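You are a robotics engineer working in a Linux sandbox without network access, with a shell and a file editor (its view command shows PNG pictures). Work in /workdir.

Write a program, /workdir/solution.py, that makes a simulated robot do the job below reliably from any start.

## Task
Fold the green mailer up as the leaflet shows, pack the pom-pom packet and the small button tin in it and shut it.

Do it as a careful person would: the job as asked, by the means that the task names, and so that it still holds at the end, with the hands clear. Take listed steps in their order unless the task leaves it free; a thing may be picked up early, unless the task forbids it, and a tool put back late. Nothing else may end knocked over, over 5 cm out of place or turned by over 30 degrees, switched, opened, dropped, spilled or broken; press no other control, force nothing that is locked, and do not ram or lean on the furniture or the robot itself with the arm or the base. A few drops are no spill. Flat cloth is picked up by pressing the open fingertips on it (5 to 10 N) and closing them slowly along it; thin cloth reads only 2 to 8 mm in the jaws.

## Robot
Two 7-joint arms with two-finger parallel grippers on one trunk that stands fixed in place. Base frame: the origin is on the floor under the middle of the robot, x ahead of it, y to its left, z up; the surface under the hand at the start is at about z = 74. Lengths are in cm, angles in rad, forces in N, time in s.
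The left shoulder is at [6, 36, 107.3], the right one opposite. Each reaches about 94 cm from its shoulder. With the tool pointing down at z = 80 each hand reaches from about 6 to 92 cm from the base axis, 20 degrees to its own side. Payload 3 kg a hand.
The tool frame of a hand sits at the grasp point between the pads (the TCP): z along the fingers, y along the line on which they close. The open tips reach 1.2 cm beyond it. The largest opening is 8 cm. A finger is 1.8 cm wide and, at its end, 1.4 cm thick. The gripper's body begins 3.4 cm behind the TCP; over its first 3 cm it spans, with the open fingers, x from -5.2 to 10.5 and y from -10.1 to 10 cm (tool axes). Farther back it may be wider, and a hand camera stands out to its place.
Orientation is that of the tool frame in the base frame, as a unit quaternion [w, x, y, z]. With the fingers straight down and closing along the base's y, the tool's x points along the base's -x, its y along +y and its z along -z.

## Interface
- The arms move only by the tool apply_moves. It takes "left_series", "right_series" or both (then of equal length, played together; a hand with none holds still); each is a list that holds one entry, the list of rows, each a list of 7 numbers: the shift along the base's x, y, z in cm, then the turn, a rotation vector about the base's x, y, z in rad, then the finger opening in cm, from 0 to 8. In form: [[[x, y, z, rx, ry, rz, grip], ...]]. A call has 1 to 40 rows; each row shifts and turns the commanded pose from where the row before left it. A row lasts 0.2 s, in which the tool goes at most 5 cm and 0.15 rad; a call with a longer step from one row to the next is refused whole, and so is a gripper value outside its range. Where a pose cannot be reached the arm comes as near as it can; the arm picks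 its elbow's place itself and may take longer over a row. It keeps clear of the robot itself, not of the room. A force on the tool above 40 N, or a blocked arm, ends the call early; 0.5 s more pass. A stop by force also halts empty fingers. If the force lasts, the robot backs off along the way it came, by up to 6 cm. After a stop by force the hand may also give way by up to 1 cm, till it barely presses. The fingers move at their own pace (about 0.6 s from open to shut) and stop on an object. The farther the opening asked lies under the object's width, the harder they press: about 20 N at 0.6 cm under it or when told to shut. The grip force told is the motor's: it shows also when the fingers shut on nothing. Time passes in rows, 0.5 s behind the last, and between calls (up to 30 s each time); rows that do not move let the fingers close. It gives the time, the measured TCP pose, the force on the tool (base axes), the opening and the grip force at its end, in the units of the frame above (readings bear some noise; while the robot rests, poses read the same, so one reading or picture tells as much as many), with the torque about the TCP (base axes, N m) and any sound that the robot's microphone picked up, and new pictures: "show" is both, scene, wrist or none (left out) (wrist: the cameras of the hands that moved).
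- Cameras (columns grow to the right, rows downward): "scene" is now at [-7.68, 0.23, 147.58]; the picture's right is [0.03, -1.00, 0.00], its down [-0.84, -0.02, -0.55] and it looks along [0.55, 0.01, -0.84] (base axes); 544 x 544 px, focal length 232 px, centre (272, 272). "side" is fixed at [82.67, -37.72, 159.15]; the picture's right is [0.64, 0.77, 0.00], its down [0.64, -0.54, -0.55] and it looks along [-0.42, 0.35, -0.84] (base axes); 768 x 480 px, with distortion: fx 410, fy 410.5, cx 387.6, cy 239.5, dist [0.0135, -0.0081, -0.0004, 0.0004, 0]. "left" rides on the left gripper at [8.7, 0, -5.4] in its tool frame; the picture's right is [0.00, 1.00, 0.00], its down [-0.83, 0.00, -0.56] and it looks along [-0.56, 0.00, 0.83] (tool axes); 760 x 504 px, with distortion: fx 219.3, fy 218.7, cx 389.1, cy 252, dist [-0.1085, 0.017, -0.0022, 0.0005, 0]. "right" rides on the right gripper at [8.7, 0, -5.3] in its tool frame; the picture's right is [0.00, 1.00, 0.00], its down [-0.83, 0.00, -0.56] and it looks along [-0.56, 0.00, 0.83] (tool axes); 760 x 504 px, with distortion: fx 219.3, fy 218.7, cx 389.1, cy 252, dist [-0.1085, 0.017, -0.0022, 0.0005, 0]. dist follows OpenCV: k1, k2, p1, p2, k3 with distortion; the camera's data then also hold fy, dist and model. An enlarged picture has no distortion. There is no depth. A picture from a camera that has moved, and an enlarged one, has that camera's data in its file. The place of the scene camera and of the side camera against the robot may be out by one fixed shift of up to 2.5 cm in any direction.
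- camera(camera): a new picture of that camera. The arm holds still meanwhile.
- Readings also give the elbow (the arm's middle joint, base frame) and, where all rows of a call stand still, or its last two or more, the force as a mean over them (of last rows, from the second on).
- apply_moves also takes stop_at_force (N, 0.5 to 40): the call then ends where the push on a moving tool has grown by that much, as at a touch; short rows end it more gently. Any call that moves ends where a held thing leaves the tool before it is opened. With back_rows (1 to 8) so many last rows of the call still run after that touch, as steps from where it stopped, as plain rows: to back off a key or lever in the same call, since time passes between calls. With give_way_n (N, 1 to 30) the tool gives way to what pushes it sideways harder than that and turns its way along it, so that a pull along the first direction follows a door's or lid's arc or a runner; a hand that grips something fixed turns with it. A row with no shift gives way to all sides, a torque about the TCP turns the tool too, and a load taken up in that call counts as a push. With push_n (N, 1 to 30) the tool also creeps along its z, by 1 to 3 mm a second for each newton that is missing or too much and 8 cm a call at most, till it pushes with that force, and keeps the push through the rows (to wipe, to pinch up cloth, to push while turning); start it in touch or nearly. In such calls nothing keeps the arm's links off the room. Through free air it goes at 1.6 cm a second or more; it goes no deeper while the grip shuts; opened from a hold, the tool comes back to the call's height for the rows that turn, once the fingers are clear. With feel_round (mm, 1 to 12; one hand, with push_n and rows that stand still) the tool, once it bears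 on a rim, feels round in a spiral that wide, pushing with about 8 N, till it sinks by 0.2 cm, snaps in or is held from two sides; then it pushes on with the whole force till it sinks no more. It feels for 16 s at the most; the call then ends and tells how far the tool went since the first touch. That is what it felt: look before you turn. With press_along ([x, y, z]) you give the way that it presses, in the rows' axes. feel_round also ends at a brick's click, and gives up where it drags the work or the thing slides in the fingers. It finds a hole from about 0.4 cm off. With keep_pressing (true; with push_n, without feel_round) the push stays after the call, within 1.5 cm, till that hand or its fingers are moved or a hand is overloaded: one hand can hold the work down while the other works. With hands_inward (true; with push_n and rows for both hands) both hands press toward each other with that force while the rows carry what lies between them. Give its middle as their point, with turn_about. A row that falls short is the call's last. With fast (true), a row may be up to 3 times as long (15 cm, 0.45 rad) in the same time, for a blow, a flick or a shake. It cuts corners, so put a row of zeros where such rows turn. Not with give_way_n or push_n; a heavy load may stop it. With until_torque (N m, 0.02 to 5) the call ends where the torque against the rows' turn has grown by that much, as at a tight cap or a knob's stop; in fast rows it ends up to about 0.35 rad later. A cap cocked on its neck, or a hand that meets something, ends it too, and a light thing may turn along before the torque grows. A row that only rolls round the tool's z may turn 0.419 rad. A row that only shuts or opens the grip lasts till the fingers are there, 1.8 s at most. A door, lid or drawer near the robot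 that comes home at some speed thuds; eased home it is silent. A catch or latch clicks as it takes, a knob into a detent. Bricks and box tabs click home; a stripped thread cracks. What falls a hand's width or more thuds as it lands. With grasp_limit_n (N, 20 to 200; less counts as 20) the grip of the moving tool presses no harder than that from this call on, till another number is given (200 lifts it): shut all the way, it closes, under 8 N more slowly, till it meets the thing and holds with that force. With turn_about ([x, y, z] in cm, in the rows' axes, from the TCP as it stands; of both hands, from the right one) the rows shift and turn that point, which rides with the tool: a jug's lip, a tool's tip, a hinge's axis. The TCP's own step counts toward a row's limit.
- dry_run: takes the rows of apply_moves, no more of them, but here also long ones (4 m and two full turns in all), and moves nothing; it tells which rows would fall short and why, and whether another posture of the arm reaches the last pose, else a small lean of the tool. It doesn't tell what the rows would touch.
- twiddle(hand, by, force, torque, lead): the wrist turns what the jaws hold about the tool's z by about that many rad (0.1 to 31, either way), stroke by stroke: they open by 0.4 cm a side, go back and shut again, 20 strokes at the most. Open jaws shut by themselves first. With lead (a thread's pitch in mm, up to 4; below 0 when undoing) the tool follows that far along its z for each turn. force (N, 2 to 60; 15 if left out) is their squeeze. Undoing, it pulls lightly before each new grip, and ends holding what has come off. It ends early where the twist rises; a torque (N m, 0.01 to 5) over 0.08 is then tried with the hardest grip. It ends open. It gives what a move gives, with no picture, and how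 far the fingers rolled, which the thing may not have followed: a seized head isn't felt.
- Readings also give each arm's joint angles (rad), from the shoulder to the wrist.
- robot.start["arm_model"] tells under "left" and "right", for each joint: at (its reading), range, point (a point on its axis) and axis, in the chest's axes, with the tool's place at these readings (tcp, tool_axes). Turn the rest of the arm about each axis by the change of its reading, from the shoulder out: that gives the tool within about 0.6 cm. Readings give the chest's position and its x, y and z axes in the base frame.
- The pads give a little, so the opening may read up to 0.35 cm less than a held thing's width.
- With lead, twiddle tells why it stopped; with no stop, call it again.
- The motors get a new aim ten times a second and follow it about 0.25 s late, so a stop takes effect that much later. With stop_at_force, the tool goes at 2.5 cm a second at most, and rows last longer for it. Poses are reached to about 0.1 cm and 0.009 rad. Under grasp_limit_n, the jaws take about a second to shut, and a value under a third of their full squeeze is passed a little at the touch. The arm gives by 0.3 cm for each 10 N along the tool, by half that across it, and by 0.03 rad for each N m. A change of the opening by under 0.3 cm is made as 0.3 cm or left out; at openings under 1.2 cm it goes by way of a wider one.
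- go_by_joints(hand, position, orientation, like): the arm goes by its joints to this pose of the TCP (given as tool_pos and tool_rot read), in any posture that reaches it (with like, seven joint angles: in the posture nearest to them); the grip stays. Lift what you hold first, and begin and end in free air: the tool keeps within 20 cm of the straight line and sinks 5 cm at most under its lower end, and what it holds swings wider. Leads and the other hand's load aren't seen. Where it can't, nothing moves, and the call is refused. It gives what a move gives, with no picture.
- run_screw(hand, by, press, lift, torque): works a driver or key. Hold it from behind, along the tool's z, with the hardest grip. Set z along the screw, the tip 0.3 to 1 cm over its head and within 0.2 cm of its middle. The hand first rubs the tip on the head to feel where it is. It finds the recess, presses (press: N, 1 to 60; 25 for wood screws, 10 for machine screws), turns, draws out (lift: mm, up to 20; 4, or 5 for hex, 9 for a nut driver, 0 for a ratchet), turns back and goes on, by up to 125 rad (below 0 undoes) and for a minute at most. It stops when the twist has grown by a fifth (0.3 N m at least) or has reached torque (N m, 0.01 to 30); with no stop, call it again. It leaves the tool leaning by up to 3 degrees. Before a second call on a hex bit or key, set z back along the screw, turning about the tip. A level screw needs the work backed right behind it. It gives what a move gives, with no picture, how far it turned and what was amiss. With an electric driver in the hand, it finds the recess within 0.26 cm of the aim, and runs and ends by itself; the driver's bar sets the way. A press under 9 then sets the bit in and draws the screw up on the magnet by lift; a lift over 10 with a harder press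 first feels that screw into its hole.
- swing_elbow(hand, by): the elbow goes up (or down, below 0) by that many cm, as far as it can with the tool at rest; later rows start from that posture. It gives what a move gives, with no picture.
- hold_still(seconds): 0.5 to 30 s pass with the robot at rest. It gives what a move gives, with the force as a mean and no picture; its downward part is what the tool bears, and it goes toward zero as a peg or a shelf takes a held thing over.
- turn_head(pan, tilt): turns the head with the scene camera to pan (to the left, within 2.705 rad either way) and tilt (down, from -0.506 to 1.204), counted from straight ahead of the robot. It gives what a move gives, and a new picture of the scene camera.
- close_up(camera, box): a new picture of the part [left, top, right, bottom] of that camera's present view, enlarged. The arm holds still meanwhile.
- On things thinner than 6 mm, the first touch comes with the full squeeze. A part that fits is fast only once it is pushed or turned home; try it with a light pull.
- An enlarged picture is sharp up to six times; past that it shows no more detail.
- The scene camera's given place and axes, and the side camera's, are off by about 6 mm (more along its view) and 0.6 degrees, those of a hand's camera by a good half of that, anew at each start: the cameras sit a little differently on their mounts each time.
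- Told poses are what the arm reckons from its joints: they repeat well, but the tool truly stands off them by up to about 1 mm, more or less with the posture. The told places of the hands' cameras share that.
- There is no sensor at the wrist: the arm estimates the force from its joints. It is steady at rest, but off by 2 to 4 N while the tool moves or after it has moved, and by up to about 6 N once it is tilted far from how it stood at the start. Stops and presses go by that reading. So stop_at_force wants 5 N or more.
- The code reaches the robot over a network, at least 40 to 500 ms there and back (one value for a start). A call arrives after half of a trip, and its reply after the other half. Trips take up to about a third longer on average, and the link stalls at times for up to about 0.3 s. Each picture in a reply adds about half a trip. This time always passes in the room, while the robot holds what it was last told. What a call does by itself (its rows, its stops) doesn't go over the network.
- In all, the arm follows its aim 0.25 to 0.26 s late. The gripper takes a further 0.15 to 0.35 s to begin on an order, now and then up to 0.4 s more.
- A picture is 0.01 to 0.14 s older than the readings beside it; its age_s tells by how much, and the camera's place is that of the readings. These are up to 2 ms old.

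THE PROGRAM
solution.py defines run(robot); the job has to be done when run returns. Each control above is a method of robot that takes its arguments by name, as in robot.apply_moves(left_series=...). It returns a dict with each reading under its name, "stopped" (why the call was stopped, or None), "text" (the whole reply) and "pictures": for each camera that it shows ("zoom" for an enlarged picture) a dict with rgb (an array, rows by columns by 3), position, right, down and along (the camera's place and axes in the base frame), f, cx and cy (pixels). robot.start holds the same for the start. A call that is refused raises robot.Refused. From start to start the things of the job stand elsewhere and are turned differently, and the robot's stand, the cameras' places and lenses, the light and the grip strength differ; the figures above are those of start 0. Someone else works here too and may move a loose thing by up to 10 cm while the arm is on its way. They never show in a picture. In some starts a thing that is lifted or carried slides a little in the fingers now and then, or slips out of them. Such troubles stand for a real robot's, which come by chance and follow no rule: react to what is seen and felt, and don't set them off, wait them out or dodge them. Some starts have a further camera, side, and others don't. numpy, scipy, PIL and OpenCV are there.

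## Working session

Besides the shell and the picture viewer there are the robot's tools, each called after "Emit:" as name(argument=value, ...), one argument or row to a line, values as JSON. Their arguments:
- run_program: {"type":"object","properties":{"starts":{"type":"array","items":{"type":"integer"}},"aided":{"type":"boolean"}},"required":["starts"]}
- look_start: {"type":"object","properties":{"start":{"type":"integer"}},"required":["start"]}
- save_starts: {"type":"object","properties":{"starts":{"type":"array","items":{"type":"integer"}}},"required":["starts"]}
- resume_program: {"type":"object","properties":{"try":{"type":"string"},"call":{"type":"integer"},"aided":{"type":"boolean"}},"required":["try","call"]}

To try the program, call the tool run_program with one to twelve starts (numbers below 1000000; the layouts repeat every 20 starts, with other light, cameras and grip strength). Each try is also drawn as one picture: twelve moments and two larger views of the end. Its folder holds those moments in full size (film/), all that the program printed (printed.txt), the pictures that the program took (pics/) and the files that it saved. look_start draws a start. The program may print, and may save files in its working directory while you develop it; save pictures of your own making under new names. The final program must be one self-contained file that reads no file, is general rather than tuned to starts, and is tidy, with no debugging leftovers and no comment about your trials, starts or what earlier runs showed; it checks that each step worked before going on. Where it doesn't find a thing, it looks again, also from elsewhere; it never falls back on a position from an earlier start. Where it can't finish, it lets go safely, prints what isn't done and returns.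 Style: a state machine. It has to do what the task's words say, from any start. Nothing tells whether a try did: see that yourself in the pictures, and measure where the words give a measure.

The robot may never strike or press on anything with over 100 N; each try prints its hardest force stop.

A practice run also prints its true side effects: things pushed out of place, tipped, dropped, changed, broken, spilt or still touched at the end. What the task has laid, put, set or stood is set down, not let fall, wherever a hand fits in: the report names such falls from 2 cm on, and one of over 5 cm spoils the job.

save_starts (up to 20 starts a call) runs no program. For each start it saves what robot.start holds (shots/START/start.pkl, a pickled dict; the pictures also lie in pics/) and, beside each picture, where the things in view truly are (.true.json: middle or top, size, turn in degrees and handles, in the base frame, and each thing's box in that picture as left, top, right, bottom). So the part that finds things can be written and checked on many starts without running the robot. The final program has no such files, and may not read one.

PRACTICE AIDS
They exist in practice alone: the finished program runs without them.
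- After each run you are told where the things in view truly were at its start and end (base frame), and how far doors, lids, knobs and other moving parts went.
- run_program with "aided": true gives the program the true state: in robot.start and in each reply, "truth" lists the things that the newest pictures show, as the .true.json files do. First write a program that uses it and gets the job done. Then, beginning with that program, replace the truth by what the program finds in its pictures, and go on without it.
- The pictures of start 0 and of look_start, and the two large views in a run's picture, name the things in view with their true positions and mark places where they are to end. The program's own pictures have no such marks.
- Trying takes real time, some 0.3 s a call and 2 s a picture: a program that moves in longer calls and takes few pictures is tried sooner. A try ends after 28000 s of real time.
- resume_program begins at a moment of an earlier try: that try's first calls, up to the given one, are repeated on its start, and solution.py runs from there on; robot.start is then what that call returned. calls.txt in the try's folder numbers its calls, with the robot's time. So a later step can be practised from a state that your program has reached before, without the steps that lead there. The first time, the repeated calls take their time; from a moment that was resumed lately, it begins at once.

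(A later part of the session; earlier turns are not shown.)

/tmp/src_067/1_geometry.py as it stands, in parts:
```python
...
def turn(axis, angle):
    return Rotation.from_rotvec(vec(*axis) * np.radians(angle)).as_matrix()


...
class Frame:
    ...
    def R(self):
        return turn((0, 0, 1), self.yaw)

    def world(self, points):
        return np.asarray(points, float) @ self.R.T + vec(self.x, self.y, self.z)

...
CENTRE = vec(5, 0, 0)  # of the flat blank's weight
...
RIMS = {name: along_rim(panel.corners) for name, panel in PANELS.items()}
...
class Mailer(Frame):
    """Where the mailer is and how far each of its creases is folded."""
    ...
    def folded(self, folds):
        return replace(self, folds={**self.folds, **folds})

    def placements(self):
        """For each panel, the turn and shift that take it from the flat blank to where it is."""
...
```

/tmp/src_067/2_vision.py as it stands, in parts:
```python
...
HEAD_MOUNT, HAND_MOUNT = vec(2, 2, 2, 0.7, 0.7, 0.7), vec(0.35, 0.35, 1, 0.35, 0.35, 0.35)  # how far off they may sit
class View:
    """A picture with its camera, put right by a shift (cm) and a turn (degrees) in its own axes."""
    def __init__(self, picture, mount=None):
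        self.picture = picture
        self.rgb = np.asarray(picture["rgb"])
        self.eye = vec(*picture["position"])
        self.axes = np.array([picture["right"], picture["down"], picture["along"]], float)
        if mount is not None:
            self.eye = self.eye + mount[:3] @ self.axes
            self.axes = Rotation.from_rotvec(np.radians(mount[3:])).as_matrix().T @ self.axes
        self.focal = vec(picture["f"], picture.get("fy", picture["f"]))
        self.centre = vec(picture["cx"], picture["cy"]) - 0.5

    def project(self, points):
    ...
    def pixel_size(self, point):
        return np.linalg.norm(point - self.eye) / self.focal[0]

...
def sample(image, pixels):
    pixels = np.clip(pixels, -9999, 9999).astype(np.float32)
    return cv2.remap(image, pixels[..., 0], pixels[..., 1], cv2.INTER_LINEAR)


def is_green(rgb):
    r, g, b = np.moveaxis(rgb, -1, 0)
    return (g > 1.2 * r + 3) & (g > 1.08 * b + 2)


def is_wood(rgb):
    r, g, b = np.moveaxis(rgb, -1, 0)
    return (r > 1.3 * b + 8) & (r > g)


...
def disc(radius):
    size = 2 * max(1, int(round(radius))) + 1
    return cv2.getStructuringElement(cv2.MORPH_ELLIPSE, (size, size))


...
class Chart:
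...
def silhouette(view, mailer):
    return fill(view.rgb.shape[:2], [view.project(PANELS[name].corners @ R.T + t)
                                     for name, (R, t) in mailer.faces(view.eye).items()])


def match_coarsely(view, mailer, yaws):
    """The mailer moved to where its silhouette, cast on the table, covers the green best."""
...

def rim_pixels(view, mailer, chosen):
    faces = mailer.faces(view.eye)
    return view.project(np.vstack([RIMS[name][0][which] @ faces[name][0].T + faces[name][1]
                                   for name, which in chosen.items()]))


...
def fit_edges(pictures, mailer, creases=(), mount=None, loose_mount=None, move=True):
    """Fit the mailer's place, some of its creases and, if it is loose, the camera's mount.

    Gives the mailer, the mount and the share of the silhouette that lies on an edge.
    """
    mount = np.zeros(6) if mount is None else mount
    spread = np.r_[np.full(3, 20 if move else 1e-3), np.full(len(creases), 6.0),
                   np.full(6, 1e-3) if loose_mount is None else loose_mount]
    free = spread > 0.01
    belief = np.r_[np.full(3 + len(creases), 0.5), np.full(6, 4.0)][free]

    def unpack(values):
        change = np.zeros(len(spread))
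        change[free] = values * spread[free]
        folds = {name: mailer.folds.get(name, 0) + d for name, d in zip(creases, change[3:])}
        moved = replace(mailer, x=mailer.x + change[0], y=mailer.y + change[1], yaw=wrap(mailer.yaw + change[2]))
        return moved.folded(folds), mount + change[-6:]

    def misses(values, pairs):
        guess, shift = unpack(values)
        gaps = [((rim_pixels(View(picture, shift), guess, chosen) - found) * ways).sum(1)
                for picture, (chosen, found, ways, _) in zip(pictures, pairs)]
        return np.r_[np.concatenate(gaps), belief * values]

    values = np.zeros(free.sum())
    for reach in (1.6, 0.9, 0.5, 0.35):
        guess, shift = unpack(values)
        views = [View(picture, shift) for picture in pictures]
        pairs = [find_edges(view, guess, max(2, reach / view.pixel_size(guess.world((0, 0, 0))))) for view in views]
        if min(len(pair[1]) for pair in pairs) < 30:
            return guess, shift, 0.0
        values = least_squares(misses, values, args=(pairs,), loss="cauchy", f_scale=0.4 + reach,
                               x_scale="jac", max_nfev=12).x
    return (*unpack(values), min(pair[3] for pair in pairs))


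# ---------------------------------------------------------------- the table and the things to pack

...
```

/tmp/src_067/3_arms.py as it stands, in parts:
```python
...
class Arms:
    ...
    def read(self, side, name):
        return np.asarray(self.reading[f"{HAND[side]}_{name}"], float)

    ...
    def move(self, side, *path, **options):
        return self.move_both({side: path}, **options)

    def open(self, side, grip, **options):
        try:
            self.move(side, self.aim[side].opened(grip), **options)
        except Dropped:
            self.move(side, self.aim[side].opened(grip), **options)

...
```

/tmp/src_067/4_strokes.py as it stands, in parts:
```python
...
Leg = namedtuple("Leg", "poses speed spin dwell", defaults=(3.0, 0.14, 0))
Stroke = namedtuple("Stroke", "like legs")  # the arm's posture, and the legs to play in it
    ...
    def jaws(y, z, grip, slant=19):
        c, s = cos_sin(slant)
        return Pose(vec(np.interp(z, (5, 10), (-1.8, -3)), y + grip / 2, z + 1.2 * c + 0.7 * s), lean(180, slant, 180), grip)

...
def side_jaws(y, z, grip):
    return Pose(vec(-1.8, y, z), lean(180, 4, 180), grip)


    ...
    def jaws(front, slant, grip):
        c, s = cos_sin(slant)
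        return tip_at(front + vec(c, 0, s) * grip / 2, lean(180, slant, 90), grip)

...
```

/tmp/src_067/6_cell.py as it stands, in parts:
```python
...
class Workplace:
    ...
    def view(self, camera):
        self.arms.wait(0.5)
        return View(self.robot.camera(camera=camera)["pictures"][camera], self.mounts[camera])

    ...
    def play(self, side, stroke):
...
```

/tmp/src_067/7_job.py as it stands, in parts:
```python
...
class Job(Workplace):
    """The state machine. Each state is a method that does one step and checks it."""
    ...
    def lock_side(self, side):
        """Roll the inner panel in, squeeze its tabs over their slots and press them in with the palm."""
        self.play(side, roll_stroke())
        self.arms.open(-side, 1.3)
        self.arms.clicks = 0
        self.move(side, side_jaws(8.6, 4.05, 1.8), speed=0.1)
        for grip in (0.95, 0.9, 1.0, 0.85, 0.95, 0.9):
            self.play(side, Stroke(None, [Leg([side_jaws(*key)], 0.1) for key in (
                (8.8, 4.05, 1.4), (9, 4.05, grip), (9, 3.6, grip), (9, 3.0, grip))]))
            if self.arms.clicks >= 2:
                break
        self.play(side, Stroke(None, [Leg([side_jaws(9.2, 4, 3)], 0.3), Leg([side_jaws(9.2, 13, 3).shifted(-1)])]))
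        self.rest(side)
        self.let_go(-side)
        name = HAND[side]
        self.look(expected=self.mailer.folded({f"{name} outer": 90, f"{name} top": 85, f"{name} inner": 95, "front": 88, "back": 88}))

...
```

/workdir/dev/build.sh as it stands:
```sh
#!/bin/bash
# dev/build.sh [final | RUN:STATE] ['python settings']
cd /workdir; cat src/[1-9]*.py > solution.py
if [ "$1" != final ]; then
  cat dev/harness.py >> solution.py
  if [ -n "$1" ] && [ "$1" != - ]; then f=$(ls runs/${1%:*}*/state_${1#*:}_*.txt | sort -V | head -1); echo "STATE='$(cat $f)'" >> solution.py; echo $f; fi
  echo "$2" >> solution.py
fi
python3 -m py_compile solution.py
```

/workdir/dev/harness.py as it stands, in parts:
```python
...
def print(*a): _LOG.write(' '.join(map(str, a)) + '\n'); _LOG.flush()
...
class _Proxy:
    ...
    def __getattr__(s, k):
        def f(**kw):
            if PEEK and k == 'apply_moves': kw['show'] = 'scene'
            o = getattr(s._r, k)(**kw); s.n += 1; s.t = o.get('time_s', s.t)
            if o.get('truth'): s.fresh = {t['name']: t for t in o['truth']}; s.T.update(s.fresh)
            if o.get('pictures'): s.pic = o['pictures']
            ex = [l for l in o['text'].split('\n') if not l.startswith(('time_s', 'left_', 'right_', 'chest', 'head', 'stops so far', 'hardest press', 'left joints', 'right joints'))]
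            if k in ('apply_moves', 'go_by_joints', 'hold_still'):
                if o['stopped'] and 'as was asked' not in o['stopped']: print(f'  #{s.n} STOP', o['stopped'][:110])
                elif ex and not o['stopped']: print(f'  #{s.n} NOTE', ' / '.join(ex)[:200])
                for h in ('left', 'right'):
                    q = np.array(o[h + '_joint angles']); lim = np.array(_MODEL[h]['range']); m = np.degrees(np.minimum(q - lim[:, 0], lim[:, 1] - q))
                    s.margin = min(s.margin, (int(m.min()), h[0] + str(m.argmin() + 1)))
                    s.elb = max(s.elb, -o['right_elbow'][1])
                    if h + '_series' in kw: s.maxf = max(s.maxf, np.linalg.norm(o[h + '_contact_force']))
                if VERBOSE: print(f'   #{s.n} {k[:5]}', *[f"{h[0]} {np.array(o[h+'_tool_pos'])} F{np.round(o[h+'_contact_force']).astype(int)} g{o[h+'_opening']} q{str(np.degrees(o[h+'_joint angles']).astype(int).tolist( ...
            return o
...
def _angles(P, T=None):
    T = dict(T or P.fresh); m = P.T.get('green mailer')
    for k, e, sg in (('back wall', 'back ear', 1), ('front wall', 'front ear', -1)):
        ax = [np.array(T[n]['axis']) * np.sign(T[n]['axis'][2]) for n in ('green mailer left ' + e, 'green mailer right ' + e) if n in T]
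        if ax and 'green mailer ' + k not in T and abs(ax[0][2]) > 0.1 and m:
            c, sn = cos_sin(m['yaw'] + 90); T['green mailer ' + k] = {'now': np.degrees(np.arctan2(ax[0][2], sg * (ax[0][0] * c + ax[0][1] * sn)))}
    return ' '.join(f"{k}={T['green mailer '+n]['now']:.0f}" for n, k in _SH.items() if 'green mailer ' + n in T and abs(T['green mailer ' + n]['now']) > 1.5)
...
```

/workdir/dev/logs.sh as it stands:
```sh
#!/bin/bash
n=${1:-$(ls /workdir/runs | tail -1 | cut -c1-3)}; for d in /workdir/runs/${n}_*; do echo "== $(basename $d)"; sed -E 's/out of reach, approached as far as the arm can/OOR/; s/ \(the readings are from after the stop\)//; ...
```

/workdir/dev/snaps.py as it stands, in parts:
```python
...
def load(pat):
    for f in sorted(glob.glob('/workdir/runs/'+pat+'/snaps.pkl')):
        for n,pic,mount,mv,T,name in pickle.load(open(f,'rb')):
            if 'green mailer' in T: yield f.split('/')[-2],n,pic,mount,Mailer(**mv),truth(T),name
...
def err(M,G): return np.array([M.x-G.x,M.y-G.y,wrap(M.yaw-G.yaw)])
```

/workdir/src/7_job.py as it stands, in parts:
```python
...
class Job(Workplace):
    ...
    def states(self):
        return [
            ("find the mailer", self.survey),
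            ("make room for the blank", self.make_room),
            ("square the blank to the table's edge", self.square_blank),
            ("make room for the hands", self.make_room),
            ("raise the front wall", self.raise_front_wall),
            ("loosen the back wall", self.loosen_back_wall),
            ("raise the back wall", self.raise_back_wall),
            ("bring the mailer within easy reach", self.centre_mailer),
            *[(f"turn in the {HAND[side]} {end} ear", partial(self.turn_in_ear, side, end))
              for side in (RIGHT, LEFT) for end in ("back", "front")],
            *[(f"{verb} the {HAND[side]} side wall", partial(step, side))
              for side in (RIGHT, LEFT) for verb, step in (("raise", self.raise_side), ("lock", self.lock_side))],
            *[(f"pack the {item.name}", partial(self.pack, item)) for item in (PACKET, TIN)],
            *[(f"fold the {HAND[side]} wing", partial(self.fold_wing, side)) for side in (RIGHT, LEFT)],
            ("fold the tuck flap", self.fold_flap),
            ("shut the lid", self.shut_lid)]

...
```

```bash
cd /workdir; python3 - <<'E'
p='src/7_job.py'; s=open(p).read()
old=s[s.index('        for grip in (0.95, 0.9, 1.0, 0.85, 0.95, 0.9):'):s.index('        self.play(side, Stroke(None, [Leg([side_jaws(9.2, 4, 3)]')]
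new='''        self.move(side, side_jaws(8.8, 4.05, 1.4), speed=0.1)
        for height in (3.5, 3.4, 3.6, 3.3, 3.5):
            self.play(side, Stroke(None, [Leg([side_jaws(*key)], 0.1) for key in (
                (8.85, height, 1.4), (9, height, 0), (9, height - 0.5, 0), (9.1, height - 0.5, 1.3))]))
            if self.arms.clicks >= 2:
                break
'''
s=s.replace(old,new); open(p,'w').write(s)
p='dev/harness.py'; s=open(p).read()
s=s.replace("_angles(s) if PEEK and k == 'apply_moves' else '')","_angles(s) if PEEK and k == 'apply_moves' else '', 'CLICK' if 'heard: click' in o['text'] else '')")
open(p,'w').write(s)
E
cat > /tmp/lock.py <<'E'
UNTIL=13
_ls=Job.lock_side
def ls(self, side):
    o=self.arms.open; r=self.rest
    def o2(*a,**k):
        global VERBOSE,PEEK
        if a[1]==1.3: VERBOSE=PEEK=True
        return o(*a,**k)
    def r2(*a,**k):
        global VERBOSE,PEEK
        VERBOSE=PEEK=False
        return r(*a,**k)
    self.arms.open=o2; self.rest=r2
    _ls(self,side); del self.rest; del self.arms.open
Job.lock_side=ls
E
cat > dev/lk.sh <<'E'
#!/bin/bash
/workdir/dev/logs.sh $1 | grep -v "STOP.*left the tool\|NOTE heard" | sed -E 's/ q\[[^]]*\] e-?[0-9]+//; s/ (Lbe|Rbe|Lfe|Rfe)=[0-9]+//g'
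E
chmod +x dev/lk.sh; dev/build.sh 068_start22:13 "$(cat /tmp/lock.py)"
```

```text
runs/068_start22/state_13_291.txt
```

Emit:
resume_program(
  try="068_start22",
  call=291,
  aided=true,
)

```text
start 22: the program ran to its end; ended at 630 s after 41 calls; force stops 0; side effects: none; picture: runs/070_start22/film.png
truly, at the start (base frame, cm): green mailer middle [49.3, 6.8, 74.1], turned -38.0 degrees; pom-pom packet middle [41.4, 33.7, 74.9], turned 85.0 degrees; green mailer inside top [49.5, 7.1, 74.3], turned -38.0 degrees; small button tin middle [42.7, -17.1, 74.9], turned -135.0 degrees; green mailer left lid wing middle [51.8, 27.1, 74.1], turned to 0.0 degrees (shut 90.0, open 0.0); green mailer left back ear middle [45.6, 20.7, 74.1], turned to 0.0 degrees (shut 90.0, open 0.0); green mailer right front ear middle [53.0, -7.1, 74.1], turned to -0.0 degrees (shut 90.0, open 0.0); green mailer front wall middle [43.9, -0.1, 74.1], turned to 0.0 degrees (shut 90.0, open 0.0); green mailer lid middle [60.1, 20.5, 74.1], turned to -0.0 degrees (shut 90.0, open 0.0); green mailer back wall middle [54.7, 13.8, 74.1], turned to -0.0 degrees (shut 90.0, open 0.0); green mailer right outer wall middle [59.1, -0.9, 74.1], turned to -0.0 degrees (shut 90.0, open 0.0); green mailer left outer wall middle [39.4, 14.5, 74.1], turned to -0.0 degrees (shut 90.0, open 0.0); green mailer tuck flap middle [65.2, 27.0, 74.1], turned to -0.0 degrees (shut 90.0, open 0.0); green mailer left wall top middle [36.7, 16.7, 74.1], turned to 0.0 degrees (shut 90.0, open 0.0); green mailer right wall top middle [61.9, -3.1, 74.1], turned to 0.0 degrees (shut 90.0, open 0.0); green mailer left inner wall middle [34.0, 18.8, 74.1], turned to 0.0 degrees (shut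 90.0, open 0.0)
truly, at the end (base frame, cm): green mailer middle [52.8, -0.3, 74.2], turned -91.0 degrees; pom-pom packet middle [57.4, 33.4, 74.9], turned 55.0 degrees; green mailer inside top [53.2, -0.3, 74.3], turned -91.0 degrees; small button tin middle [57.1, -33.4, 74.9], turned -135.0 degrees; green mailer right lid wing middle [59.1, -11.0, 86.0], turned to -0.0 degrees (shut 90.0, open 0.0); green mailer left lid wing middle [59.5, 10.1, 85.9], turned to -1.3 degrees (shut 90.0, open 0.0); green mailer right wall top middle [52.6, -9.4, 80.6], turned to 69.5 degrees (shut 90.0, open 0.0); green mailer left inner wall middle [53.1, 19.1, 74.2], turned to 0.1 degrees (shut 90.0, open 0.0); green mailer left wall top middle [53.0, 15.6, 74.1], turned to -0.0 degrees (shut 90.0, open 0.0); green mailer right front ear middle [49.2, -9.3, 77.4], turned to 89.5 degrees (shut 90.0, open 0.0); green mailer left front ear middle [49.4, 9.2, 77.4], turned to 78.6 degrees (shut 90.0, open 0.0); green mailer right outer wall middle [52.6, -9.7, 77.3], turned to 89.8 degrees (shut 90.0, open 0.0); green mailer right inner wall middle [52.6, -9.0, 77.6], turned to 109.1 degrees (shut 90.0, open 0.0); green mailer right back ear middle [56.0, -9.4, 77.3], turned to 89.5 degrees (shut 90.0, open 0.0); green mailer left outer wall middle [53.0, 12.2, 74.2], turned to -0.0 degrees (shut 90.0, open 0.0); green mailer left back ear middle [56.3, 8.6, 77.3], turned to 89.5 degrees (shut 90.0, open 0.0)
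truly, parts that move: green mailer left lid wing turns from 90 (shut) to 0 (open) degrees: 0 at the start, -3.3 to 1 on the way, -1.3 at the end; green mailer left back ear turns from 90 (shut) to 0 (open) degrees: 0 at the start, -42.7 to 154.5 on the way, 89.5 at the end; green mailer right front ear turns from 90 (shut) to 0 (open) degrees: -0 at the start, -16.6 to 142.2 on the way, 89.5 at the end; green mailer front wall turns from 90 (shut) to 0 (open) degrees: 0 at the start, 0 to 142.4 on the way, 84.5 at the end; green mailer lid turns from 90 (shut) to 0 (open) degrees: -0 at the start, -0 to 9.5 on the way, 0.7 at the end; green mailer back wall turns from 90 (shut) to 0 (open) degrees: -0 at the start, -0.1 to 152 on the way, 85.6 at the end; green mailer right outer wall turns from 90 (shut) to 0 (open) degrees: -0 at the start, -0 to 90.4 on the way, 89.8 at the end; green mailer left outer wall turns from 90 (shut) to 0 (open) degrees: -0 at the start, -0.9 to 1.1 on the way, -0 at the end
```

```bash
cd /workdir; dev/lk.sh
```

```text
== 070_start22
   #303 apply l [46.76  6.41 80.24] F[ 0 -1  1] g1.29 back=86 front=89 Ro=90 Rt=99 Ri=60 
   #304 apply r [50.75 -8.84 78.  ] F[0 2 2] g2.13 back=86 front=86 Ro=89 Rt=95 Ri=67 
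   #305 apply r [50.74 -9.03 78.02] F[0 1 3] g1.94 back=86 front=86 Ro=90 Rt=86 Ri=79 
   #306 apply r [50.74 -9.04 78.02] F[-4  1 18] g1.9 back=86 front=86 Ro=90 Rt=86 Ri=79 
   #307 apply r [50.74 -9.06 78.02] F[-4  2 18] g1.75 back=86 front=85 Ro=90 Rt=80 Ri=86 
   #308 apply r [50.75 -9.05 78.02] F[-8  0 30] g1.75 back=86 front=85 Ro=90 Rt=79 Ri=88 
   #309 apply r [50.8  -9.31 77.31] F[-1 -2 11] g2.09 back=86 front=85 Ro=89 Rt=86 Ri=80 
   #310 apply r [50.81 -9.11 77.32] F[ 1 -2  2] g2.05 back=86 front=85 Ro=89 Rt=85 Ri=81 
   #311 apply r [50.73 -9.21 77.32] F[1 0 2] g2.05 back=86 front=85 Ro=89 Rt=85 Ri=81 
   #312 apply r [50.73 -9.22 77.32] F[-3 -4 14] g2.01 back=86 front=85 Ro=89 Rt=85 Ri=82 
   #313 apply r [50.73 -9.23 77.33] F[-2 -2 13] g2.01 back=86 front=85 Ro=89 Rt=84 Ri=82 
   #314 apply r [50.72 -9.11 77.43] F[ 0 -1 -3] g2.01 back=86 front=85 Ro=89 Rt=84 Ri=83 
   #315 apply r [50.74 -9.22 77.51] F[ 0 -1 -2] g1.98 back=86 front=85 Ro=89 Rt=83 Ri=84 
   #316 apply r [50.76 -9.23 77.33] F[-2 -3  8] g1.94 back=86 front=85 Ro=89 Rt=83 Ri=84 
   #317 apply r [50.77 -9.25 77.34] F[-2 -1  7] g1.94 back=86 front=85 Ro=89 Rt=83 Ri=85 
   #318 apply r [50.79 -9.2  77.35] F[-1 -3  4] g1.94 back=86 front=85 Ro=89 Rt=82 Ri=85 
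   #319 apply r [50.78 -9.19 77.34] F[1 0 3] g1.9 back=86 front=85 Ro=89 Rt=82 Ri=86 
   #320 apply r [50.79 -9.19 77.34] F[-4 -2 15] g1.86 back=86 front=85 Ro=89 Rt=81 Ri=87 
   #321 apply r [50.79 -9.19 77.35] F[-5  1 16] g1.86 back=86 front=85 Ro=89 Rt=81 Ri=87 
   #322 apply r [50.76 -9.06 77.38] F[ 0  0 -1] g1.86 back=86 front=85 Ro=89 Rt=81 Ri=88 
   #323 apply r [50.76 -9.25 77.52] F[1 0 2] g0.91 back=86 front=84 Ro=90 Rt=68 Ri=112 
   #324 apply r [50.77 -9.23 77.52] F[-3 -3 15] g0.91 back=86 front=84 Ro=90 Rt=68 Ri=112 
   #325 apply r [50.77 -9.23 77.5 ] F[-2 -1 13] g1.29 back=86 front=84 Ro=90 Rt=70 Ri=109 
   #326 apply r [50.73 -9.48 77.89] F[ 2  2 -1] g3.0 back=86 front=84 Ro=90 Rt=70 Ri=109 
   #327 apply r [49.69 -9.46 86.85] F[ 0  2 -2] g3.0 back=85 front=84 Ro=90 Rt=70 Ri=109 
13 [291] lock the right side wall t=630 F31 e36 m21r4 (53.2,-0.2,-0.2) err(0.4,0.1,0.8) back=85 front=84 Ro=90 Rt=70 Ri=109 
```

```bash
cd /workdir; cat >> /tmp/lock.py <<'E'
_an=_angles
def _angles(P,T=None):
    o=''
    for s in ('right','left'):
        try: a,b,c=[P.T[f'green mailer {s} {n}']['now'] for n in ('outer wall','wall top','inner wall')]
        except KeyError: continue
        if a<60: continue
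        r=np.radians([a,a+b,a+b+c]); L=np.array([6.31,0.68,6.42])
        o+=f' {s[0]}:{a},{b},{c} tab y{9.32+L@np.cos(r):.2f} z{0.15+L@np.sin(r):.2f}'
    return o+' '+' '.join(x for x in _an(P).split() if x[:2] in ('ba','fr'))
E
cp /tmp/lock.py dev/lock_dbg.py
python3 - <<'E'
p='src/7_job.py'; s=open(p).read()
old=s[s.index('        self.move(side, side_jaws(8.6, 4.05, 1.8), speed=0.1)'):s.index('        self.play(side, Stroke(None, [Leg([side_jaws(9.2, 4, 3)]')]
new='''        for key in ((8.6, 3.7, 1.8), (8.8, 3.9, 1.3), (9, 4.1, 0), (9, 4.1, 1.0), (9, 3.6, 1.0), (9, 3.2, 1.0), (9, 3.2, 0), (9, 3.2, 1.3), (9, 3.0, 1.3), (9, 3.0, 0.95), (9, 3.0, 1.3), (9, 3.0, 0), (9,3.0,1.0), (9, 2.8, 1.0)):
            self.play(side, Stroke(None, [Leg([side_jaws(*key)], 0.1)]))
            if self.arms.clicks >= 2:
                break
'''
s=s.replace(old,new); open(p,'w').write(s)
E
dev/build.sh 068_start22:13 "$(cat /tmp/lock.py)"
```

```text
runs/068_start22/state_13_291.txt
```

Emit:
resume_program(
  try="068_start22",
  call=291,
  aided=true,
)

```text
start 22: the program ran to its end; ended at 612 s after 33 calls; force stops 0; side effects: none; picture: runs/071_start22/film.png
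truly, at the start (base frame, cm): green mailer middle [49.3, 6.8, 74.1], turned -38.0 degrees; pom-pom packet middle [41.4, 33.7, 74.9], turned 85.0 degrees; green mailer inside top [49.5, 7.1, 74.3], turned -38.0 degrees; small button tin middle [42.7, -17.1, 74.9], turned -135.0 degrees; green mailer left lid wing middle [51.8, 27.1, 74.1], turned to 0.0 degrees (shut 90.0, open 0.0); green mailer left back ear middle [45.6, 20.7, 74.1], turned to 0.0 degrees (shut 90.0, open 0.0); green mailer right front ear middle [53.0, -7.1, 74.1], turned to -0.0 degrees (shut 90.0, open 0.0); green mailer front wall middle [43.9, -0.1, 74.1], turned to 0.0 degrees (shut 90.0, open 0.0); green mailer lid middle [60.1, 20.5, 74.1], turned to -0.0 degrees (shut 90.0, open 0.0); green mailer back wall middle [54.7, 13.8, 74.1], turned to -0.0 degrees (shut 90.0, open 0.0); green mailer right outer wall middle [59.1, -0.9, 74.1], turned to -0.0 degrees (shut 90.0, open 0.0); green mailer left outer wall middle [39.4, 14.5, 74.1], turned to -0.0 degrees (shut 90.0, open 0.0); green mailer tuck flap middle [65.2, 27.0, 74.1], turned to -0.0 degrees (shut 90.0, open 0.0); green mailer left wall top middle [36.7, 16.7, 74.1], turned to 0.0 degrees (shut 90.0, open 0.0); green mailer right wall top middle [61.9, -3.1, 74.1], turned to 0.0 degrees (shut 90.0, open 0.0); green mailer left inner wall middle [34.0, 18.8, 74.1], turned to 0.0 degrees (shut 90.0, open 0.0)
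truly, at the end (base frame, cm): green mailer middle [52.7, -0.4, 74.1], turned -91.0 degrees; pom-pom packet middle [57.4, 33.4, 74.9], turned 55.0 degrees; green mailer inside top [53.1, -0.5, 74.3], turned -91.0 degrees; small button tin middle [57.1, -33.4, 74.9], turned -135.0 degrees; green mailer right lid wing middle [58.9, -11.1, 86.0], turned to -0.0 degrees (shut 90.0, open 0.0); green mailer left lid wing middle [59.4, 10.0, 85.9], turned to -1.3 degrees (shut 90.0, open 0.0); green mailer right wall top middle [52.5, -9.5, 80.6], turned to 70.3 degrees (shut 90.0, open 0.0); green mailer left inner wall middle [53.0, 19.0, 74.2], turned to 0.1 degrees (shut 90.0, open 0.0); green mailer left wall top middle [53.0, 15.5, 74.2], turned to -0.0 degrees (shut 90.0, open 0.0); green mailer right front ear middle [49.1, -9.4, 77.4], turned to 89.5 degrees (shut 90.0, open 0.0); green mailer right outer wall middle [52.5, -9.8, 77.3], turned to 89.6 degrees (shut 90.0, open 0.0); green mailer left front ear middle [49.4, 9.1, 77.4], turned to 78.7 degrees (shut 90.0, open 0.0); green mailer right inner wall middle [52.5, -8.9, 77.6], turned to 105.3 degrees (shut 90.0, open 0.0); green mailer left outer wall middle [52.9, 12.1, 74.2], turned to 0.1 degrees (shut 90.0, open 0.0); green mailer left back ear middle [56.2, 8.5, 77.3], turned to 89.5 degrees (shut 90.0, open 0.0); green mailer tuck flap middle [59.6, -0.6, 94.2], turned to 1.3 degrees (shut 90.0, open 0.0)
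truly, parts that move: green mailer left lid wing turns from 90 (shut) to 0 (open) degrees: 0 at the start, -1.3 to 0 on the way, -1.3 at the end; green mailer left back ear turns from 90 (shut) to 0 (open) degrees: 0 at the start, 0 to 90 on the way, 89.5 at the end; green mailer right front ear turns from 90 (shut) to 0 (open) degrees: -0 at the start, -0 to 90 on the way, 89.5 at the end; green mailer front wall turns from 90 (shut) to 0 (open) degrees: 0 at the start, 0 to 89.3 on the way, 84.5 at the end; green mailer lid turns from 90 (shut) to 0 (open) degrees: -0 at the start, -0 to 0.9 on the way, 0.6 at the end; green mailer back wall turns from 90 (shut) to 0 (open) degrees: -0 at the start, -0 to 86.3 on the way, 85.8 at the end; green mailer right outer wall turns from 90 (shut) to 0 (open) degrees: -0 at the start, -0 to 90.4 on the way, 89.6 at the end; green mailer left outer wall turns from 90 (shut) to 0 (open) degrees: -0 at the start, -0 to 0.6 on the way, 0.1 at the end
```

```bash
cd /workdir; dev/lk.sh
```

```text
== 071_start22
   #303 apply l [46.76  6.41 80.21] F[-2 -1  2] g1.29  r:90.2,98.8,60.5 tab y6.38 z0.34 back=86 front=89 
   #304 apply r [50.67 -8.7  78.06] F[-2  4  8] g2.17  r:89.1,97.5,63.7 tab y6.58 z0.34 back=86 front=86 
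   #305 apply r [50.68 -9.03 78.1 ] F[0 3 3] g1.9  r:89.0,88.2,76.5 tab y6.95 z0.33 back=86 front=86 
   #306 apply r [50.63 -9.26 78.17] F[0 2 0] g1.63  r:89.9,78.6,89.6 tab y7.34 z0.31 back=86 front=86 
   #307 apply r [50.64 -9.26 78.18] F[-1  2  0] g1.63  r:90.1,77.8,90.4 tab y7.34 z0.32 back=86 front=86 
   #308 apply r [50.65 -9.29 78.14] F[-4  0 12] g1.63  r:90.4,76.7,91.8 tab y7.38 z0.31 back=86 front=86 
   #309 apply r [50.65 -9.29 78.13] F[-7 -2 21] g1.6  r:90.4,76.4,92.3 tab y7.40 z0.31 back=86 front=86 
   #310 apply r [50.66 -9.29 78.13] F[-7 -2 21] g1.6  r:90.4,76.2,92.5 tab y7.40 z0.31 back=86 front=86 
   #311 apply r [50.66 -9.29 78.14] F[-1  1  2] g1.44  r:89.7,73.3,98.4 tab y7.74 z0.31 back=86 front=85 
   #312 apply r [50.72 -9.23 77.45] F[-2 -1 12] g1.44  r:89.5,72.3,100.9 tab y7.91 z0.30 back=86 front=85 
   #313 apply r [50.72 -9.25 77.45] F[ 0  1 12] g1.44  r:89.4,72.5,100.8 tab y7.92 z0.30 back=86 front=85 
   #314 apply r [50.7  -9.24 77.46] F[0 1 0] g1.44  r:89.4,72.1,101.3 tab y7.94 z0.31 back=86 front=85 
   #315 apply r [50.72 -9.25 77.52] F[0 3 1] g0.91  r:90.0,68.4,111.6 tab y8.69 z0.29 back=86 front=85 
   #316 apply r [50.72 -9.24 77.49] F[2 2 0] g1.29  r:89.7,70.5,104.2 tab y8.09 z0.30 back=86 front=84 
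   #317 apply r [50.73 -9.22 77.48] F[-4  0 16] g1.22  r:90.0,69.5,106.1 tab y8.19 z0.30 back=86 front=84 
   #318 apply r [50.68 -9.47 77.96] F[0 2 0] g3.04  r:89.6,70.3,105.3 tab y8.19 z0.30 back=86 front=84 
   #319 apply r [49.62 -9.46 87.01] F[0 0 0] g3.04  r:89.6,70.3,105.3 tab y8.19 z0.30 back=86 front=84 
13 [291] lock the right side wall t=612 F22 e36 m21r4 (53.1,-0.3,-0.4) err(0.4,0.1,0.6)  r:89.6,70.3,105.3 tab y8.19 z0.30 back=86 front=84 
```

```bash
cd /workdir; python3 - <<'E'
p='src/7_job.py'; s=open(p).read()
old=s[s.index('        for key in ((8.6, 3.7, 1.8)'):s.index('        self.play(side, Stroke(None, [Leg([side_jaws(9.2, 4, 3)]')]
new='''        def jaws(y, z, grip, roll):
            p = side_jaws(y, z, grip)
            return p._replace(R=turn((1, 0, 0), -roll) @ p.R)
        for i in range(8):
            g = float(self.arms.read(side, "opening")) + 0.5
            y = 9.47 - (g - 0.5) / 2
            self.play(side, Stroke(None, [Leg([jaws(y, 3.75, g, -4)], 0.2)]))
            try:
                self.move(side, jaws(9, 3.9, 0.9, 4), speed=0.1, spin=0.025, grasp_limit_n=60)
            except Dropped:
                self.move(side, jaws(9, 3.9, 0.9, 4), speed=0.1, spin=0.025, grasp_limit_n=60)
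            print("grip", self.arms.read(side, "grip_force"))
            if self.arms.read(side, "opening") < 1.0:
                self.play(side, Stroke(None, [Leg([jaws(9, z, 0.9, 0)], 0.1) for z in (3.8, 3.3, 2.9)]))
            if self.arms.clicks >= 2:
                break
'''
s=s.replace(old,new); open(p,'w').write(s)
E
dev/build.sh 068_start22:13 "$(cat /tmp/lock.py)"
```

```text
runs/068_start22/state_13_291.txt
```

Emit:
resume_program(
  try="068_start22",
  call=291,
  aided=true,
)

```text
start 22: the program ran to its end; ended at 608 s after 28 calls; force stops 0; side effects: none; picture: runs/072_start22/film.png
truly, at the start (base frame, cm): green mailer middle [49.3, 6.8, 74.1], turned -38.0 degrees; pom-pom packet middle [41.4, 33.7, 74.9], turned 85.0 degrees; green mailer inside top [49.5, 7.1, 74.3], turned -38.0 degrees; small button tin middle [42.7, -17.1, 74.9], turned -135.0 degrees; green mailer left lid wing middle [51.8, 27.1, 74.1], turned to 0.0 degrees (shut 90.0, open 0.0); green mailer left back ear middle [45.6, 20.7, 74.1], turned to 0.0 degrees (shut 90.0, open 0.0); green mailer right front ear middle [53.0, -7.1, 74.1], turned to -0.0 degrees (shut 90.0, open 0.0); green mailer front wall middle [43.9, -0.1, 74.1], turned to 0.0 degrees (shut 90.0, open 0.0); green mailer lid middle [60.1, 20.5, 74.1], turned to -0.0 degrees (shut 90.0, open 0.0); green mailer back wall middle [54.7, 13.8, 74.1], turned to -0.0 degrees (shut 90.0, open 0.0); green mailer right outer wall middle [59.1, -0.9, 74.1], turned to -0.0 degrees (shut 90.0, open 0.0); green mailer left outer wall middle [39.4, 14.5, 74.1], turned to -0.0 degrees (shut 90.0, open 0.0); green mailer tuck flap middle [65.2, 27.0, 74.1], turned to -0.0 degrees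 (shut 90.0, open 0.0); green mailer left wall top middle [36.7, 16.7, 74.1], turned to 0.0 degrees (shut 90.0, open 0.0); green mailer right wall top middle [61.9, -3.1, 74.1], turned to 0.0 degrees (shut 90.0, open 0.0); green mailer left inner wall middle [34.0, 18.8, 74.1], turned to 0.0 degrees (shut 90.0, open 0.0)
truly, at the end (base frame, cm): green mailer middle [52.8, -0.3, 74.1], turned -91.0 degrees; pom-pom packet middle [57.4, 33.4, 74.9], turned 55.0 degrees; green mailer inside top [53.2, -0.3, 74.3], turned -91.0 degrees; small button tin middle [57.1, -33.4, 74.9], turned -135.0 degrees; green mailer right lid wing middle [58.6, -11.0, 86.0], turned to -0.0 degrees (shut 90.0, open 0.0); green mailer left lid wing middle [59.2, 10.1, 86.0], turned to -1.3 degrees (shut 90.0, open 0.0); green mailer right wall top middle [52.6, -9.3, 80.5], turned to 80.7 degrees (shut 90.0, open 0.0); green mailer left inner wall middle [53.3, 19.1, 74.2], turned to 0.1 degrees (shut 90.0, open 0.0); green mailer left wall top middle [53.2, 15.7, 74.2], turned to -0.0 degrees (shut 90.0, open 0.0); green mailer right outer wall middle [52.6, -9.6, 77.3], turned to 89.6 degrees (shut 90.0, open 0.0); green mailer left front ear middle [49.7, 9.3, 77.3], turned to 78.8 degrees (shut 90.0, open 0.0); green mailer right inner wall middle [52.6, -8.9, 77.5], turned to 98.5 degrees (shut 90.0, open 0.0); green mailer left outer wall middle [53.1, 12.2, 74.2], turned to 0.2 degrees (shut 90.0, open 0.0); green mailer left back ear middle [56.3, 8.6, 77.3], turned to 89.6 degrees (shut 90.0, open 0.0); green mailer tuck flap middle [59.1, -0.4, 94.2], turned to 1.4 degrees (shut 90.0, open 0.0); green mailer lid middle [58.9, -0.4, 85.9], turned to 0.7 degrees (shut 90.0,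 open 0.0)
truly, parts that move: green mailer left lid wing turns from 90 (shut) to 0 (open) degrees: 0 at the start, -1.3 to 0 on the way, -1.3 at the end; green mailer left back ear turns from 90 (shut) to 0 (open) degrees: 0 at the start, 0 to 90 on the way, 89.6 at the end; green mailer right front ear turns from 90 (shut) to 0 (open) degrees: -0 at the start, -0 to 90 on the way, 89.5 at the end; green mailer front wall turns from 90 (shut) to 0 (open) degrees: 0 at the start, 0 to 89.3 on the way, 87.5 at the end; green mailer lid turns from 90 (shut) to 0 (open) degrees: -0 at the start, -0 to 0.9 on the way, 0.7 at the end; green mailer back wall turns from 90 (shut) to 0 (open) degrees: -0 at the start, -0 to 87.7 on the way, 87.7 at the end; green mailer right outer wall turns from 90 (shut) to 0 (open) degrees: -0 at the start, -0 to 90.4 on the way, 89.6 at the end; green mailer left outer wall turns from 90 (shut) to 0 (open) degrees: -0 at the start, -0 to 0.4 on the way, 0.2 at the end
```

```bash
cd /workdir; dev/lk.sh
```

```text
== 072_start22
   #303 apply l [46.77  6.41 80.21] F[-2 -1  2] g1.29  r:90.3,99.0,59.0 tab y6.24 z0.38 back=86 front=89 
   #304 apply r [50.66 -8.51 77.79] F[ 0  2 -1] g2.89  r:90.0,98.2,57.4 tab y5.99 z0.52 back=86 front=87 
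   #305 apply r [50.7  -9.24 77.98] F[0 1 2] g1.25  r:89.5,71.3,103.0 tab y8.04 z0.30 back=86 front=86 
grip 11.4
   #306 apply r [50.66 -9.07 77.68] F[ 0  0 -2] g1.75  r:89.5,71.3,103.1 tab y8.05 z0.30 back=86 front=86 
   #307 apply r [50.69 -9.29 77.85] F[ 0  0 -1] g1.03  r:89.8,69.4,109.0 tab y8.50 z0.28 back=86 front=85 
grip 3.1
   #308 apply r [50.69 -9.2  77.73] F[ 0 -2 -2] g1.6  r:89.4,72.3,101.0 tab y7.92 z0.31 back=86 front=85 
   #309 apply r [50.69 -9.27 77.91] F[ 1  0 -1] g0.91  r:89.9,70.1,109.9 tab y8.68 z0.27 back=86 front=85 
grip 4.3
   #310 apply r [50.7  -9.32 77.77] F[2 1 0] g0.91  r:89.9,70.7,109.4 tab y8.69 z0.27 back=86 front=85 
   #311 apply r [50.71 -9.2  77.52] F[ 0 -1  8] g0.91  r:89.8,80.6,99.8 tab y8.69 z0.15 back=88 front=87 CLICK
   #312 apply r [50.74 -9.21 77.51] F[-1 -3 15] g0.91  r:90.0,80.6,99.8 tab y8.69 z0.15 back=88 front=87 
   #313 apply r [50.67 -9.47 77.94] F[ 0  1 -2] g3.04  r:89.6,80.7,98.5 tab y8.56 z0.16 back=88 front=88 
   #314 apply r [49.62 -9.41 87.04] F[0 1 0] g3.04  r:89.6,80.7,98.5 tab y8.56 z0.16 back=88 front=88 
13 [291] lock the right side wall t=608 F15 e36 m21r4 (53.1,-0.2,-1.3) err(0.3,0.1,-0.3)  r:89.6,80.7,98.5 tab y8.56 z0.16 back=88 front=88 
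```

```bash
cd /workdir
python3 - <<'E'
p='src/2_vision.py'; s=open(p).read()
old=s[s.index('def rim_pixels('):s.index('def rim_pixels(')]
s=s.replace('def rim_pixels(','''def scan_creases(view, mailer, creases):
    """Set each crease to the angle at which the model covers the green and meets its cut edges best."""
    smooth, size = view.smooth(), view.pixel_size(mailer.world(CENTRE))
    green = is_green(smooth).astype(np.uint8)
    worth = np.where(green, 1, np.where(is_wood(smooth), -1, -0.3)) * size ** 2
    flutes = cv2.GaussianBlur(np.float32(cv2.morphologyEx(green, cv2.MORPH_CLOSE, disc(0.35 / size)) > green),
                              (0, 0), 0.2 / size)

    def score(guess):
        points, normals = (np.vstack(part) for part in zip(*(
            (RIMS[name][0] @ R.T + t, RIMS[name][1] @ R.T) for name, (R, t) in guess.placements().items())))
        facing = ((view.eye - points) * normals).sum(1) > 0
        return (worth * silhouette(view, guess)).sum() + 2 * sample(flutes, view.project(points[None]))[0] @ facing

    for name in creases:
        expected = mailer.folds.get(name, 0)
        best = max(range(-42, 127, 3), key=lambda angle: score(mailer.folded({name: angle})) - 0.02 * abs(angle - expected))
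        mailer = mailer.folded({name: best})
    return mailer


def rim_pixels(''')
s=s.replace('''    spread = np.r_[np.full(3, 20 if move else 1e-3), np.full(len(creases), 6.0),''','''    spread = np.r_[np.full(3, 20 if move else 1e-3), np.full(len(creases), 4.0),''')
s=s.replace('''    belief = np.r_[np.full(3 + len(creases), 0.5), np.full(6, 4.0)][free]''','''    belief = np.r_[np.full(3, 0.5), np.full(len(creases), 1.0), np.full(6, 3.0)][free]''')
s=s.replace('''    def misses(values, pairs):''','''    def misses(values, pairs, usual):''')
s=s.replace('''        gaps = [((rim_pixels(View(picture, shift), guess, chosen) - found) * ways).sum(1)
                for picture, (chosen, found, ways, _) in zip(pictures, pairs)]
        return np.r_[np.concatenate(gaps), belief * values]''','''        gaps = np.concatenate([((rim_pixels(View(picture, shift), guess, chosen) - found) * ways).sum(1)
                               for picture, (chosen, found, ways, _) in zip(pictures, pairs)])
        return np.r_[np.sign(gaps) * usual * np.sqrt(np.log1p((gaps / usual) ** 2)), belief * values]''')
s=s.replace('''        values = least_squares(misses, values, args=(pairs,), loss="cauchy", f_scale=0.4 + reach,
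                               x_scale="jac", max_nfev=12).x''','''        values = least_squares(misses, values, args=(pairs, 0.4 + reach), x_scale="jac", max_nfev=12).x''')
s=s.replace('''# ---------------------------------------------------------------- the table and the things''','''def fit_mailer(view, mailer, creases):
    """The mailer's place and the angles of some creases, and how well they fit."""
    for _ in range(2 if creases else 1):
        mailer, _, share = fit_edges([view.picture], scan_creases(view, mailer, creases), creases, view.mount)
    return mailer, share


# ---------------------------------------------------------------- the table and the things''')
s=s.replace("        self.picture = picture\n","        self.picture, self.mount = picture, mount\n")
open(p,'w').write(s)
E
cat > /tmp/a.py <<'E'
from snaps import *
import json
def pic(f):
    d=json.load(open(f[:-4]+'.json')); d['rgb']=cv2.imread(f)[...,::-1].copy(); return d
T={'21':(39.3,3.2,29),'22':(49.3,6.8,52),'24':(62.1,2.3,144),'33':(41,3.8,-19),'34':(41.5,1.4,0),'39':(63.3,7.1,-145)}
for s,t in T.items():
    P=[pic(f) for f in sorted(glob.glob(f'/workdir/runs/068_start{s}/pics/*right.png'))[1:4]]
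    G=Mailer(t[0],t[1],74.0,t[2])
    M,mount,share=fit_edges(P,match_coarsely(View(P[1]),G,G.yaw+np.arange(-6,7,3)),loose_mount=HAND_MOUNT)
    print(s,err(M,G),mount,round(share,2))
E
dev/py /tmp/a.py
cat > dev/ev.py <<'E'
from snaps import *
import time
from multiprocessing import Pool
def creases(name):
    w=name.split()
    if name=='raise the front wall': return ['front']
    if name.startswith(('loosen','raise the back','bring')): return ['back','front']
    if name.startswith('turn in'): return ['back','front',' '.join(w[3:])]
    if name.startswith('raise'): return ['back',w[2]+' outer']
    if name.startswith('lock'): return [w[2]+' outer']
    if name.endswith('wing'): return ['lid',w[2]+' wing']
    if name.endswith('flap'): return ['lid','flap']
    if name.startswith('shut'): return ['lid']
def f(a):
    (r,n,pic,mount,M,G,name),prev=a; c=creases(name); t=time.process_time()
    start=replace(M,x=prev.x,y=prev.y,yaw=prev.yaw) if not name.startswith(('bring','loosen')) else M
    F,q=fit_mailer(View(pic,mount),start,c); e=err(F,G)
    return f"{r[-2:]} {n} {name[-16:]:16} q{q:.2f} e({e[0]:.1f},{e[1]:.1f},{e[2]:.1f}) "+' '.join(f"{F.folds[k]:.0f}/{G.folds.get(k,np.nan):.0f}" for k in c)+f" {time.process_time()-t:.1f}s"
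L=list(load(sys.argv[1])); J=[(b,a[5]) for a,b in zip(L,L[1:]) if creases(b[6]) and a[0]==b[0]]
O=Pool(4).map(f,J)
for a,b in zip(O[:(len(O)+1)//2],O[(len(O)+1)//2:]+['']): print(f'{a:75}',b)
E
dev/py dev/ev.py '068*'
```

```text
21 [0.   0.04 0.06] [ 0.06  0.03 -0.94  0.06 -0.12 -0.04] 1.0
22 [ 0.1   0.2  -0.31] [-0.01  0.3  -0.42 -0.11 -0.12 -0.04] 1.0
24 [ 0.07 -0.02  0.51] [-0.05  0.22 -0.77 -0.08 -0.06  0.08] 1.0
33 [ 0.02 -0.09 -0.28] [ 0.08  0.2  -0.57  0.06  0.23  0.12] 1.0
34 [-0.06  0.18 -0.23] [ 0.11 -0.05 -0.5  -0.06  0.03 -0.02] 1.0
39 [-0.06  0.12 -0.53] [-0.22  0.07 -0.36 -0.12 -0.17 -0.02] 1.0
21 107 e the front wall q1.00 e(0.0,0.1,-0.5) 86/nan 0.5s                   24 251 se the back wall q0.93 e(-0.0,0.3,-1.6) 91/89 78/80 0.6s
21 116 en the back wall q1.00 e(0.1,-0.1,-0.3) -1/0 90/90 0.5s              24 263 ithin easy reach q0.98 e(-0.0,0.2,-1.6) 84/84 92/90 0.6s
21 146 en the back wall q0.90 e(0.2,-0.0,0.1) 27/28 91/90 0.5s              24 287 e right back ear q0.98 e(0.0,0.3,-1.4) 71/70 82/83 93/nan 0.8s
21 159 se the back wall q0.90 e(0.1,-0.0,-0.0) 26/27 82/83 0.5s             24 297  right front ear q1.00 e(-0.0,0.3,-1.7) 72/72 72/74 84/nan 0.7s
21 170 se the back wall q0.86 e(0.2,-0.1,-0.6) 91/90 77/79 0.7s             24 317 he left back ear q1.00 e(-0.0,0.3,-1.4) 69/69 77/74 92/nan 0.8s
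21 182 ithin easy reach q0.96 e(0.2,-0.1,-0.4) 86/85 91/90 0.6s             24 326 e left front ear q1.00 e(-0.0,0.3,-1.4) 69/69 77/73 78/nan 0.8s
21 205 e right back ear q0.92 e(0.3,0.1,-0.6) 74/73 89/83 95/nan 0.7s       24 355  right side wall q1.00 e(-0.1,0.3,-1.2) 84/83 46/46 0.7s
21 216  right front ear q0.91 e(0.5,0.2,-0.3) 75/73 122/74 105/nan 0.9s     24 386  right side wall q0.97 e(-0.0,0.2,-1.3) 114/90 0.5s
21 226 he left back ear q0.99 e(0.4,0.0,-0.1) 75/nan 121/nan -28/-20 0.9s   24 404 e left side wall q1.00 e(0.0,0.1,-1.6) 89/88 44/44 0.7s
21 245 he left back ear q0.95 e(0.5,-0.2,0.0) 71/68 112/74 93/nan 0.7s      24 433 e left side wall q0.99 e(-0.0,0.2,-1.3) 89/90 0.6s
22 119 e the front wall q1.00 e(0.1,0.2,-0.2) 84/nan 0.4s                   24 496 d the right wing q0.99 e(-0.1,0.2,-1.0) 1/-1 90/nan 0.7s
22 128 en the back wall q1.00 e(0.2,0.2,0.0) -0/0 90/90 0.6s                24 516 ld the left wing q0.99 e(0.0,0.3,-1.7) 2/-0 92/nan 0.8s
22 157 en the back wall q0.93 e(0.3,0.2,0.0) 27/27 92/90 0.6s               24 528 ld the tuck flap q0.99 e(0.1,0.3,-1.2) -25/-20 70/nan 0.8s
22 173 se the back wall q0.94 e(0.2,0.2,-0.1) 27/27 84/83 0.5s              24 573 shut the lid     q0.99 e(0.0,0.2,-1.7) 99/nan 0.6s
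22 184 se the back wall q0.92 e(0.2,0.2,-0.0) 90/89 79/81 0.6s              39 186 e the front wall q1.00 e(-0.1,0.1,-0.1) 86/nan 0.4s
22 196 ithin easy reach q0.94 e(0.2,0.2,-0.2) 85/84 90/90 0.6s              39 195 en the back wall q1.00 e(-0.0,0.1,0.1) -1/0 92/89 0.6s
22 221 e right back ear q0.96 e(0.3,0.3,-0.4) 71/71 80/83 95/nan 0.8s       39 225 en the back wall q0.98 e(-0.1,0.1,-0.2) 28/28 90/90 0.5s
22 232  right front ear q0.95 e(0.3,0.3,-0.3) 72/71 72/74 81/nan 0.7s       39 241 se the back wall q0.98 e(-0.1,0.1,-0.2) 27/27 83/83 0.6s
22 253 he left back ear q0.95 e(0.1,0.2,-0.4) 69/69 75/74 91/nan 0.8s       39 252 se the back wall q0.91 e(0.0,0.0,-0.3) 92/90 76/79 0.6s
22 263 e left front ear q0.95 e(0.2,0.2,0.0) 69/69 76/74 78/nan 0.8s        39 264 ithin easy reach q0.95 e(0.0,0.1,-0.1) 85/84 92/90 0.6s
22 291  right side wall q1.00 e(0.2,0.3,-0.1) 84/83 44/44 0.6s              39 288 e right back ear q0.97 e(0.2,0.3,-0.4) 74/72 128/83 95/nan 0.7s
22 337  right side wall q0.97 e(0.2,0.2,0.0) 89/90 0.4s                     39 299  right front ear q0.99 e(0.2,0.2,-0.8) 75/73 119/74 87/nan 0.8s
22 355 e left side wall q0.96 e(0.2,0.0,0.1) 89/88 43/44 0.6s               39 322 he left back ear q0.99 e(0.1,0.1,-0.0) 70/69 77/74 93/nan 0.7s
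22 388 e left side wall q0.89 e(0.3,0.2,0.1) 89/90 0.5s                     39 333 e left front ear q0.98 e(0.1,0.0,-0.2) 71/69 116/74 63/nan 0.7s
22 451 d the right wing q0.95 e(0.2,0.2,0.4) 1/-1 93/nan 0.8s               39 361  right side wall q1.00 e(0.0,0.2,-0.1) 85/84 43/44 0.6s
22 471 ld the left wing q0.95 e(0.3,0.3,0.2) 2/-1 94/nan 0.7s               39 390  right side wall q0.97 e(0.0,0.1,0.5) 114/90 0.5s
22 483 ld the tuck flap q0.98 e(0.3,0.3,-0.1) -28/-20 74/nan 0.8s           39 408 e left side wall q1.00 e(0.1,-0.1,0.0) 89/88 45/45 0.6s
22 529 shut the lid     q0.99 e(0.2,0.2,-0.1) 97/nan 0.6s                   39 433 e left side wall q0.94 e(0.1,0.1,-0.1) 89/90 0.5s
24 185 e the front wall q1.00 e(-0.1,0.3,-1.8) 85/83 0.4s                   39 496 d the right wing q0.99 e(0.1,0.0,0.2) 1/-1 95/nan 0.7s
24 194 en the back wall q1.00 e(-0.1,0.3,-1.5) -0/-0 89/90 0.6s             39 516 ld the left wing q0.97 e(0.1,0.2,0.3) 1/-1 93/nan 0.7s
24 224 en the back wall q1.00 e(-0.0,0.4,-1.4) 28/28 91/90 0.6s             39 528 ld the tuck flap q0.99 e(0.2,0.1,0.2) -31/-20 78/nan 0.7s
24 240 se the back wall q1.00 e(-0.1,0.3,-1.5) 27/27 82/83 0.5s             39 573 shut the lid     q0.97 e(0.1,0.1,-0.2) 97/nan 0.5s
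```

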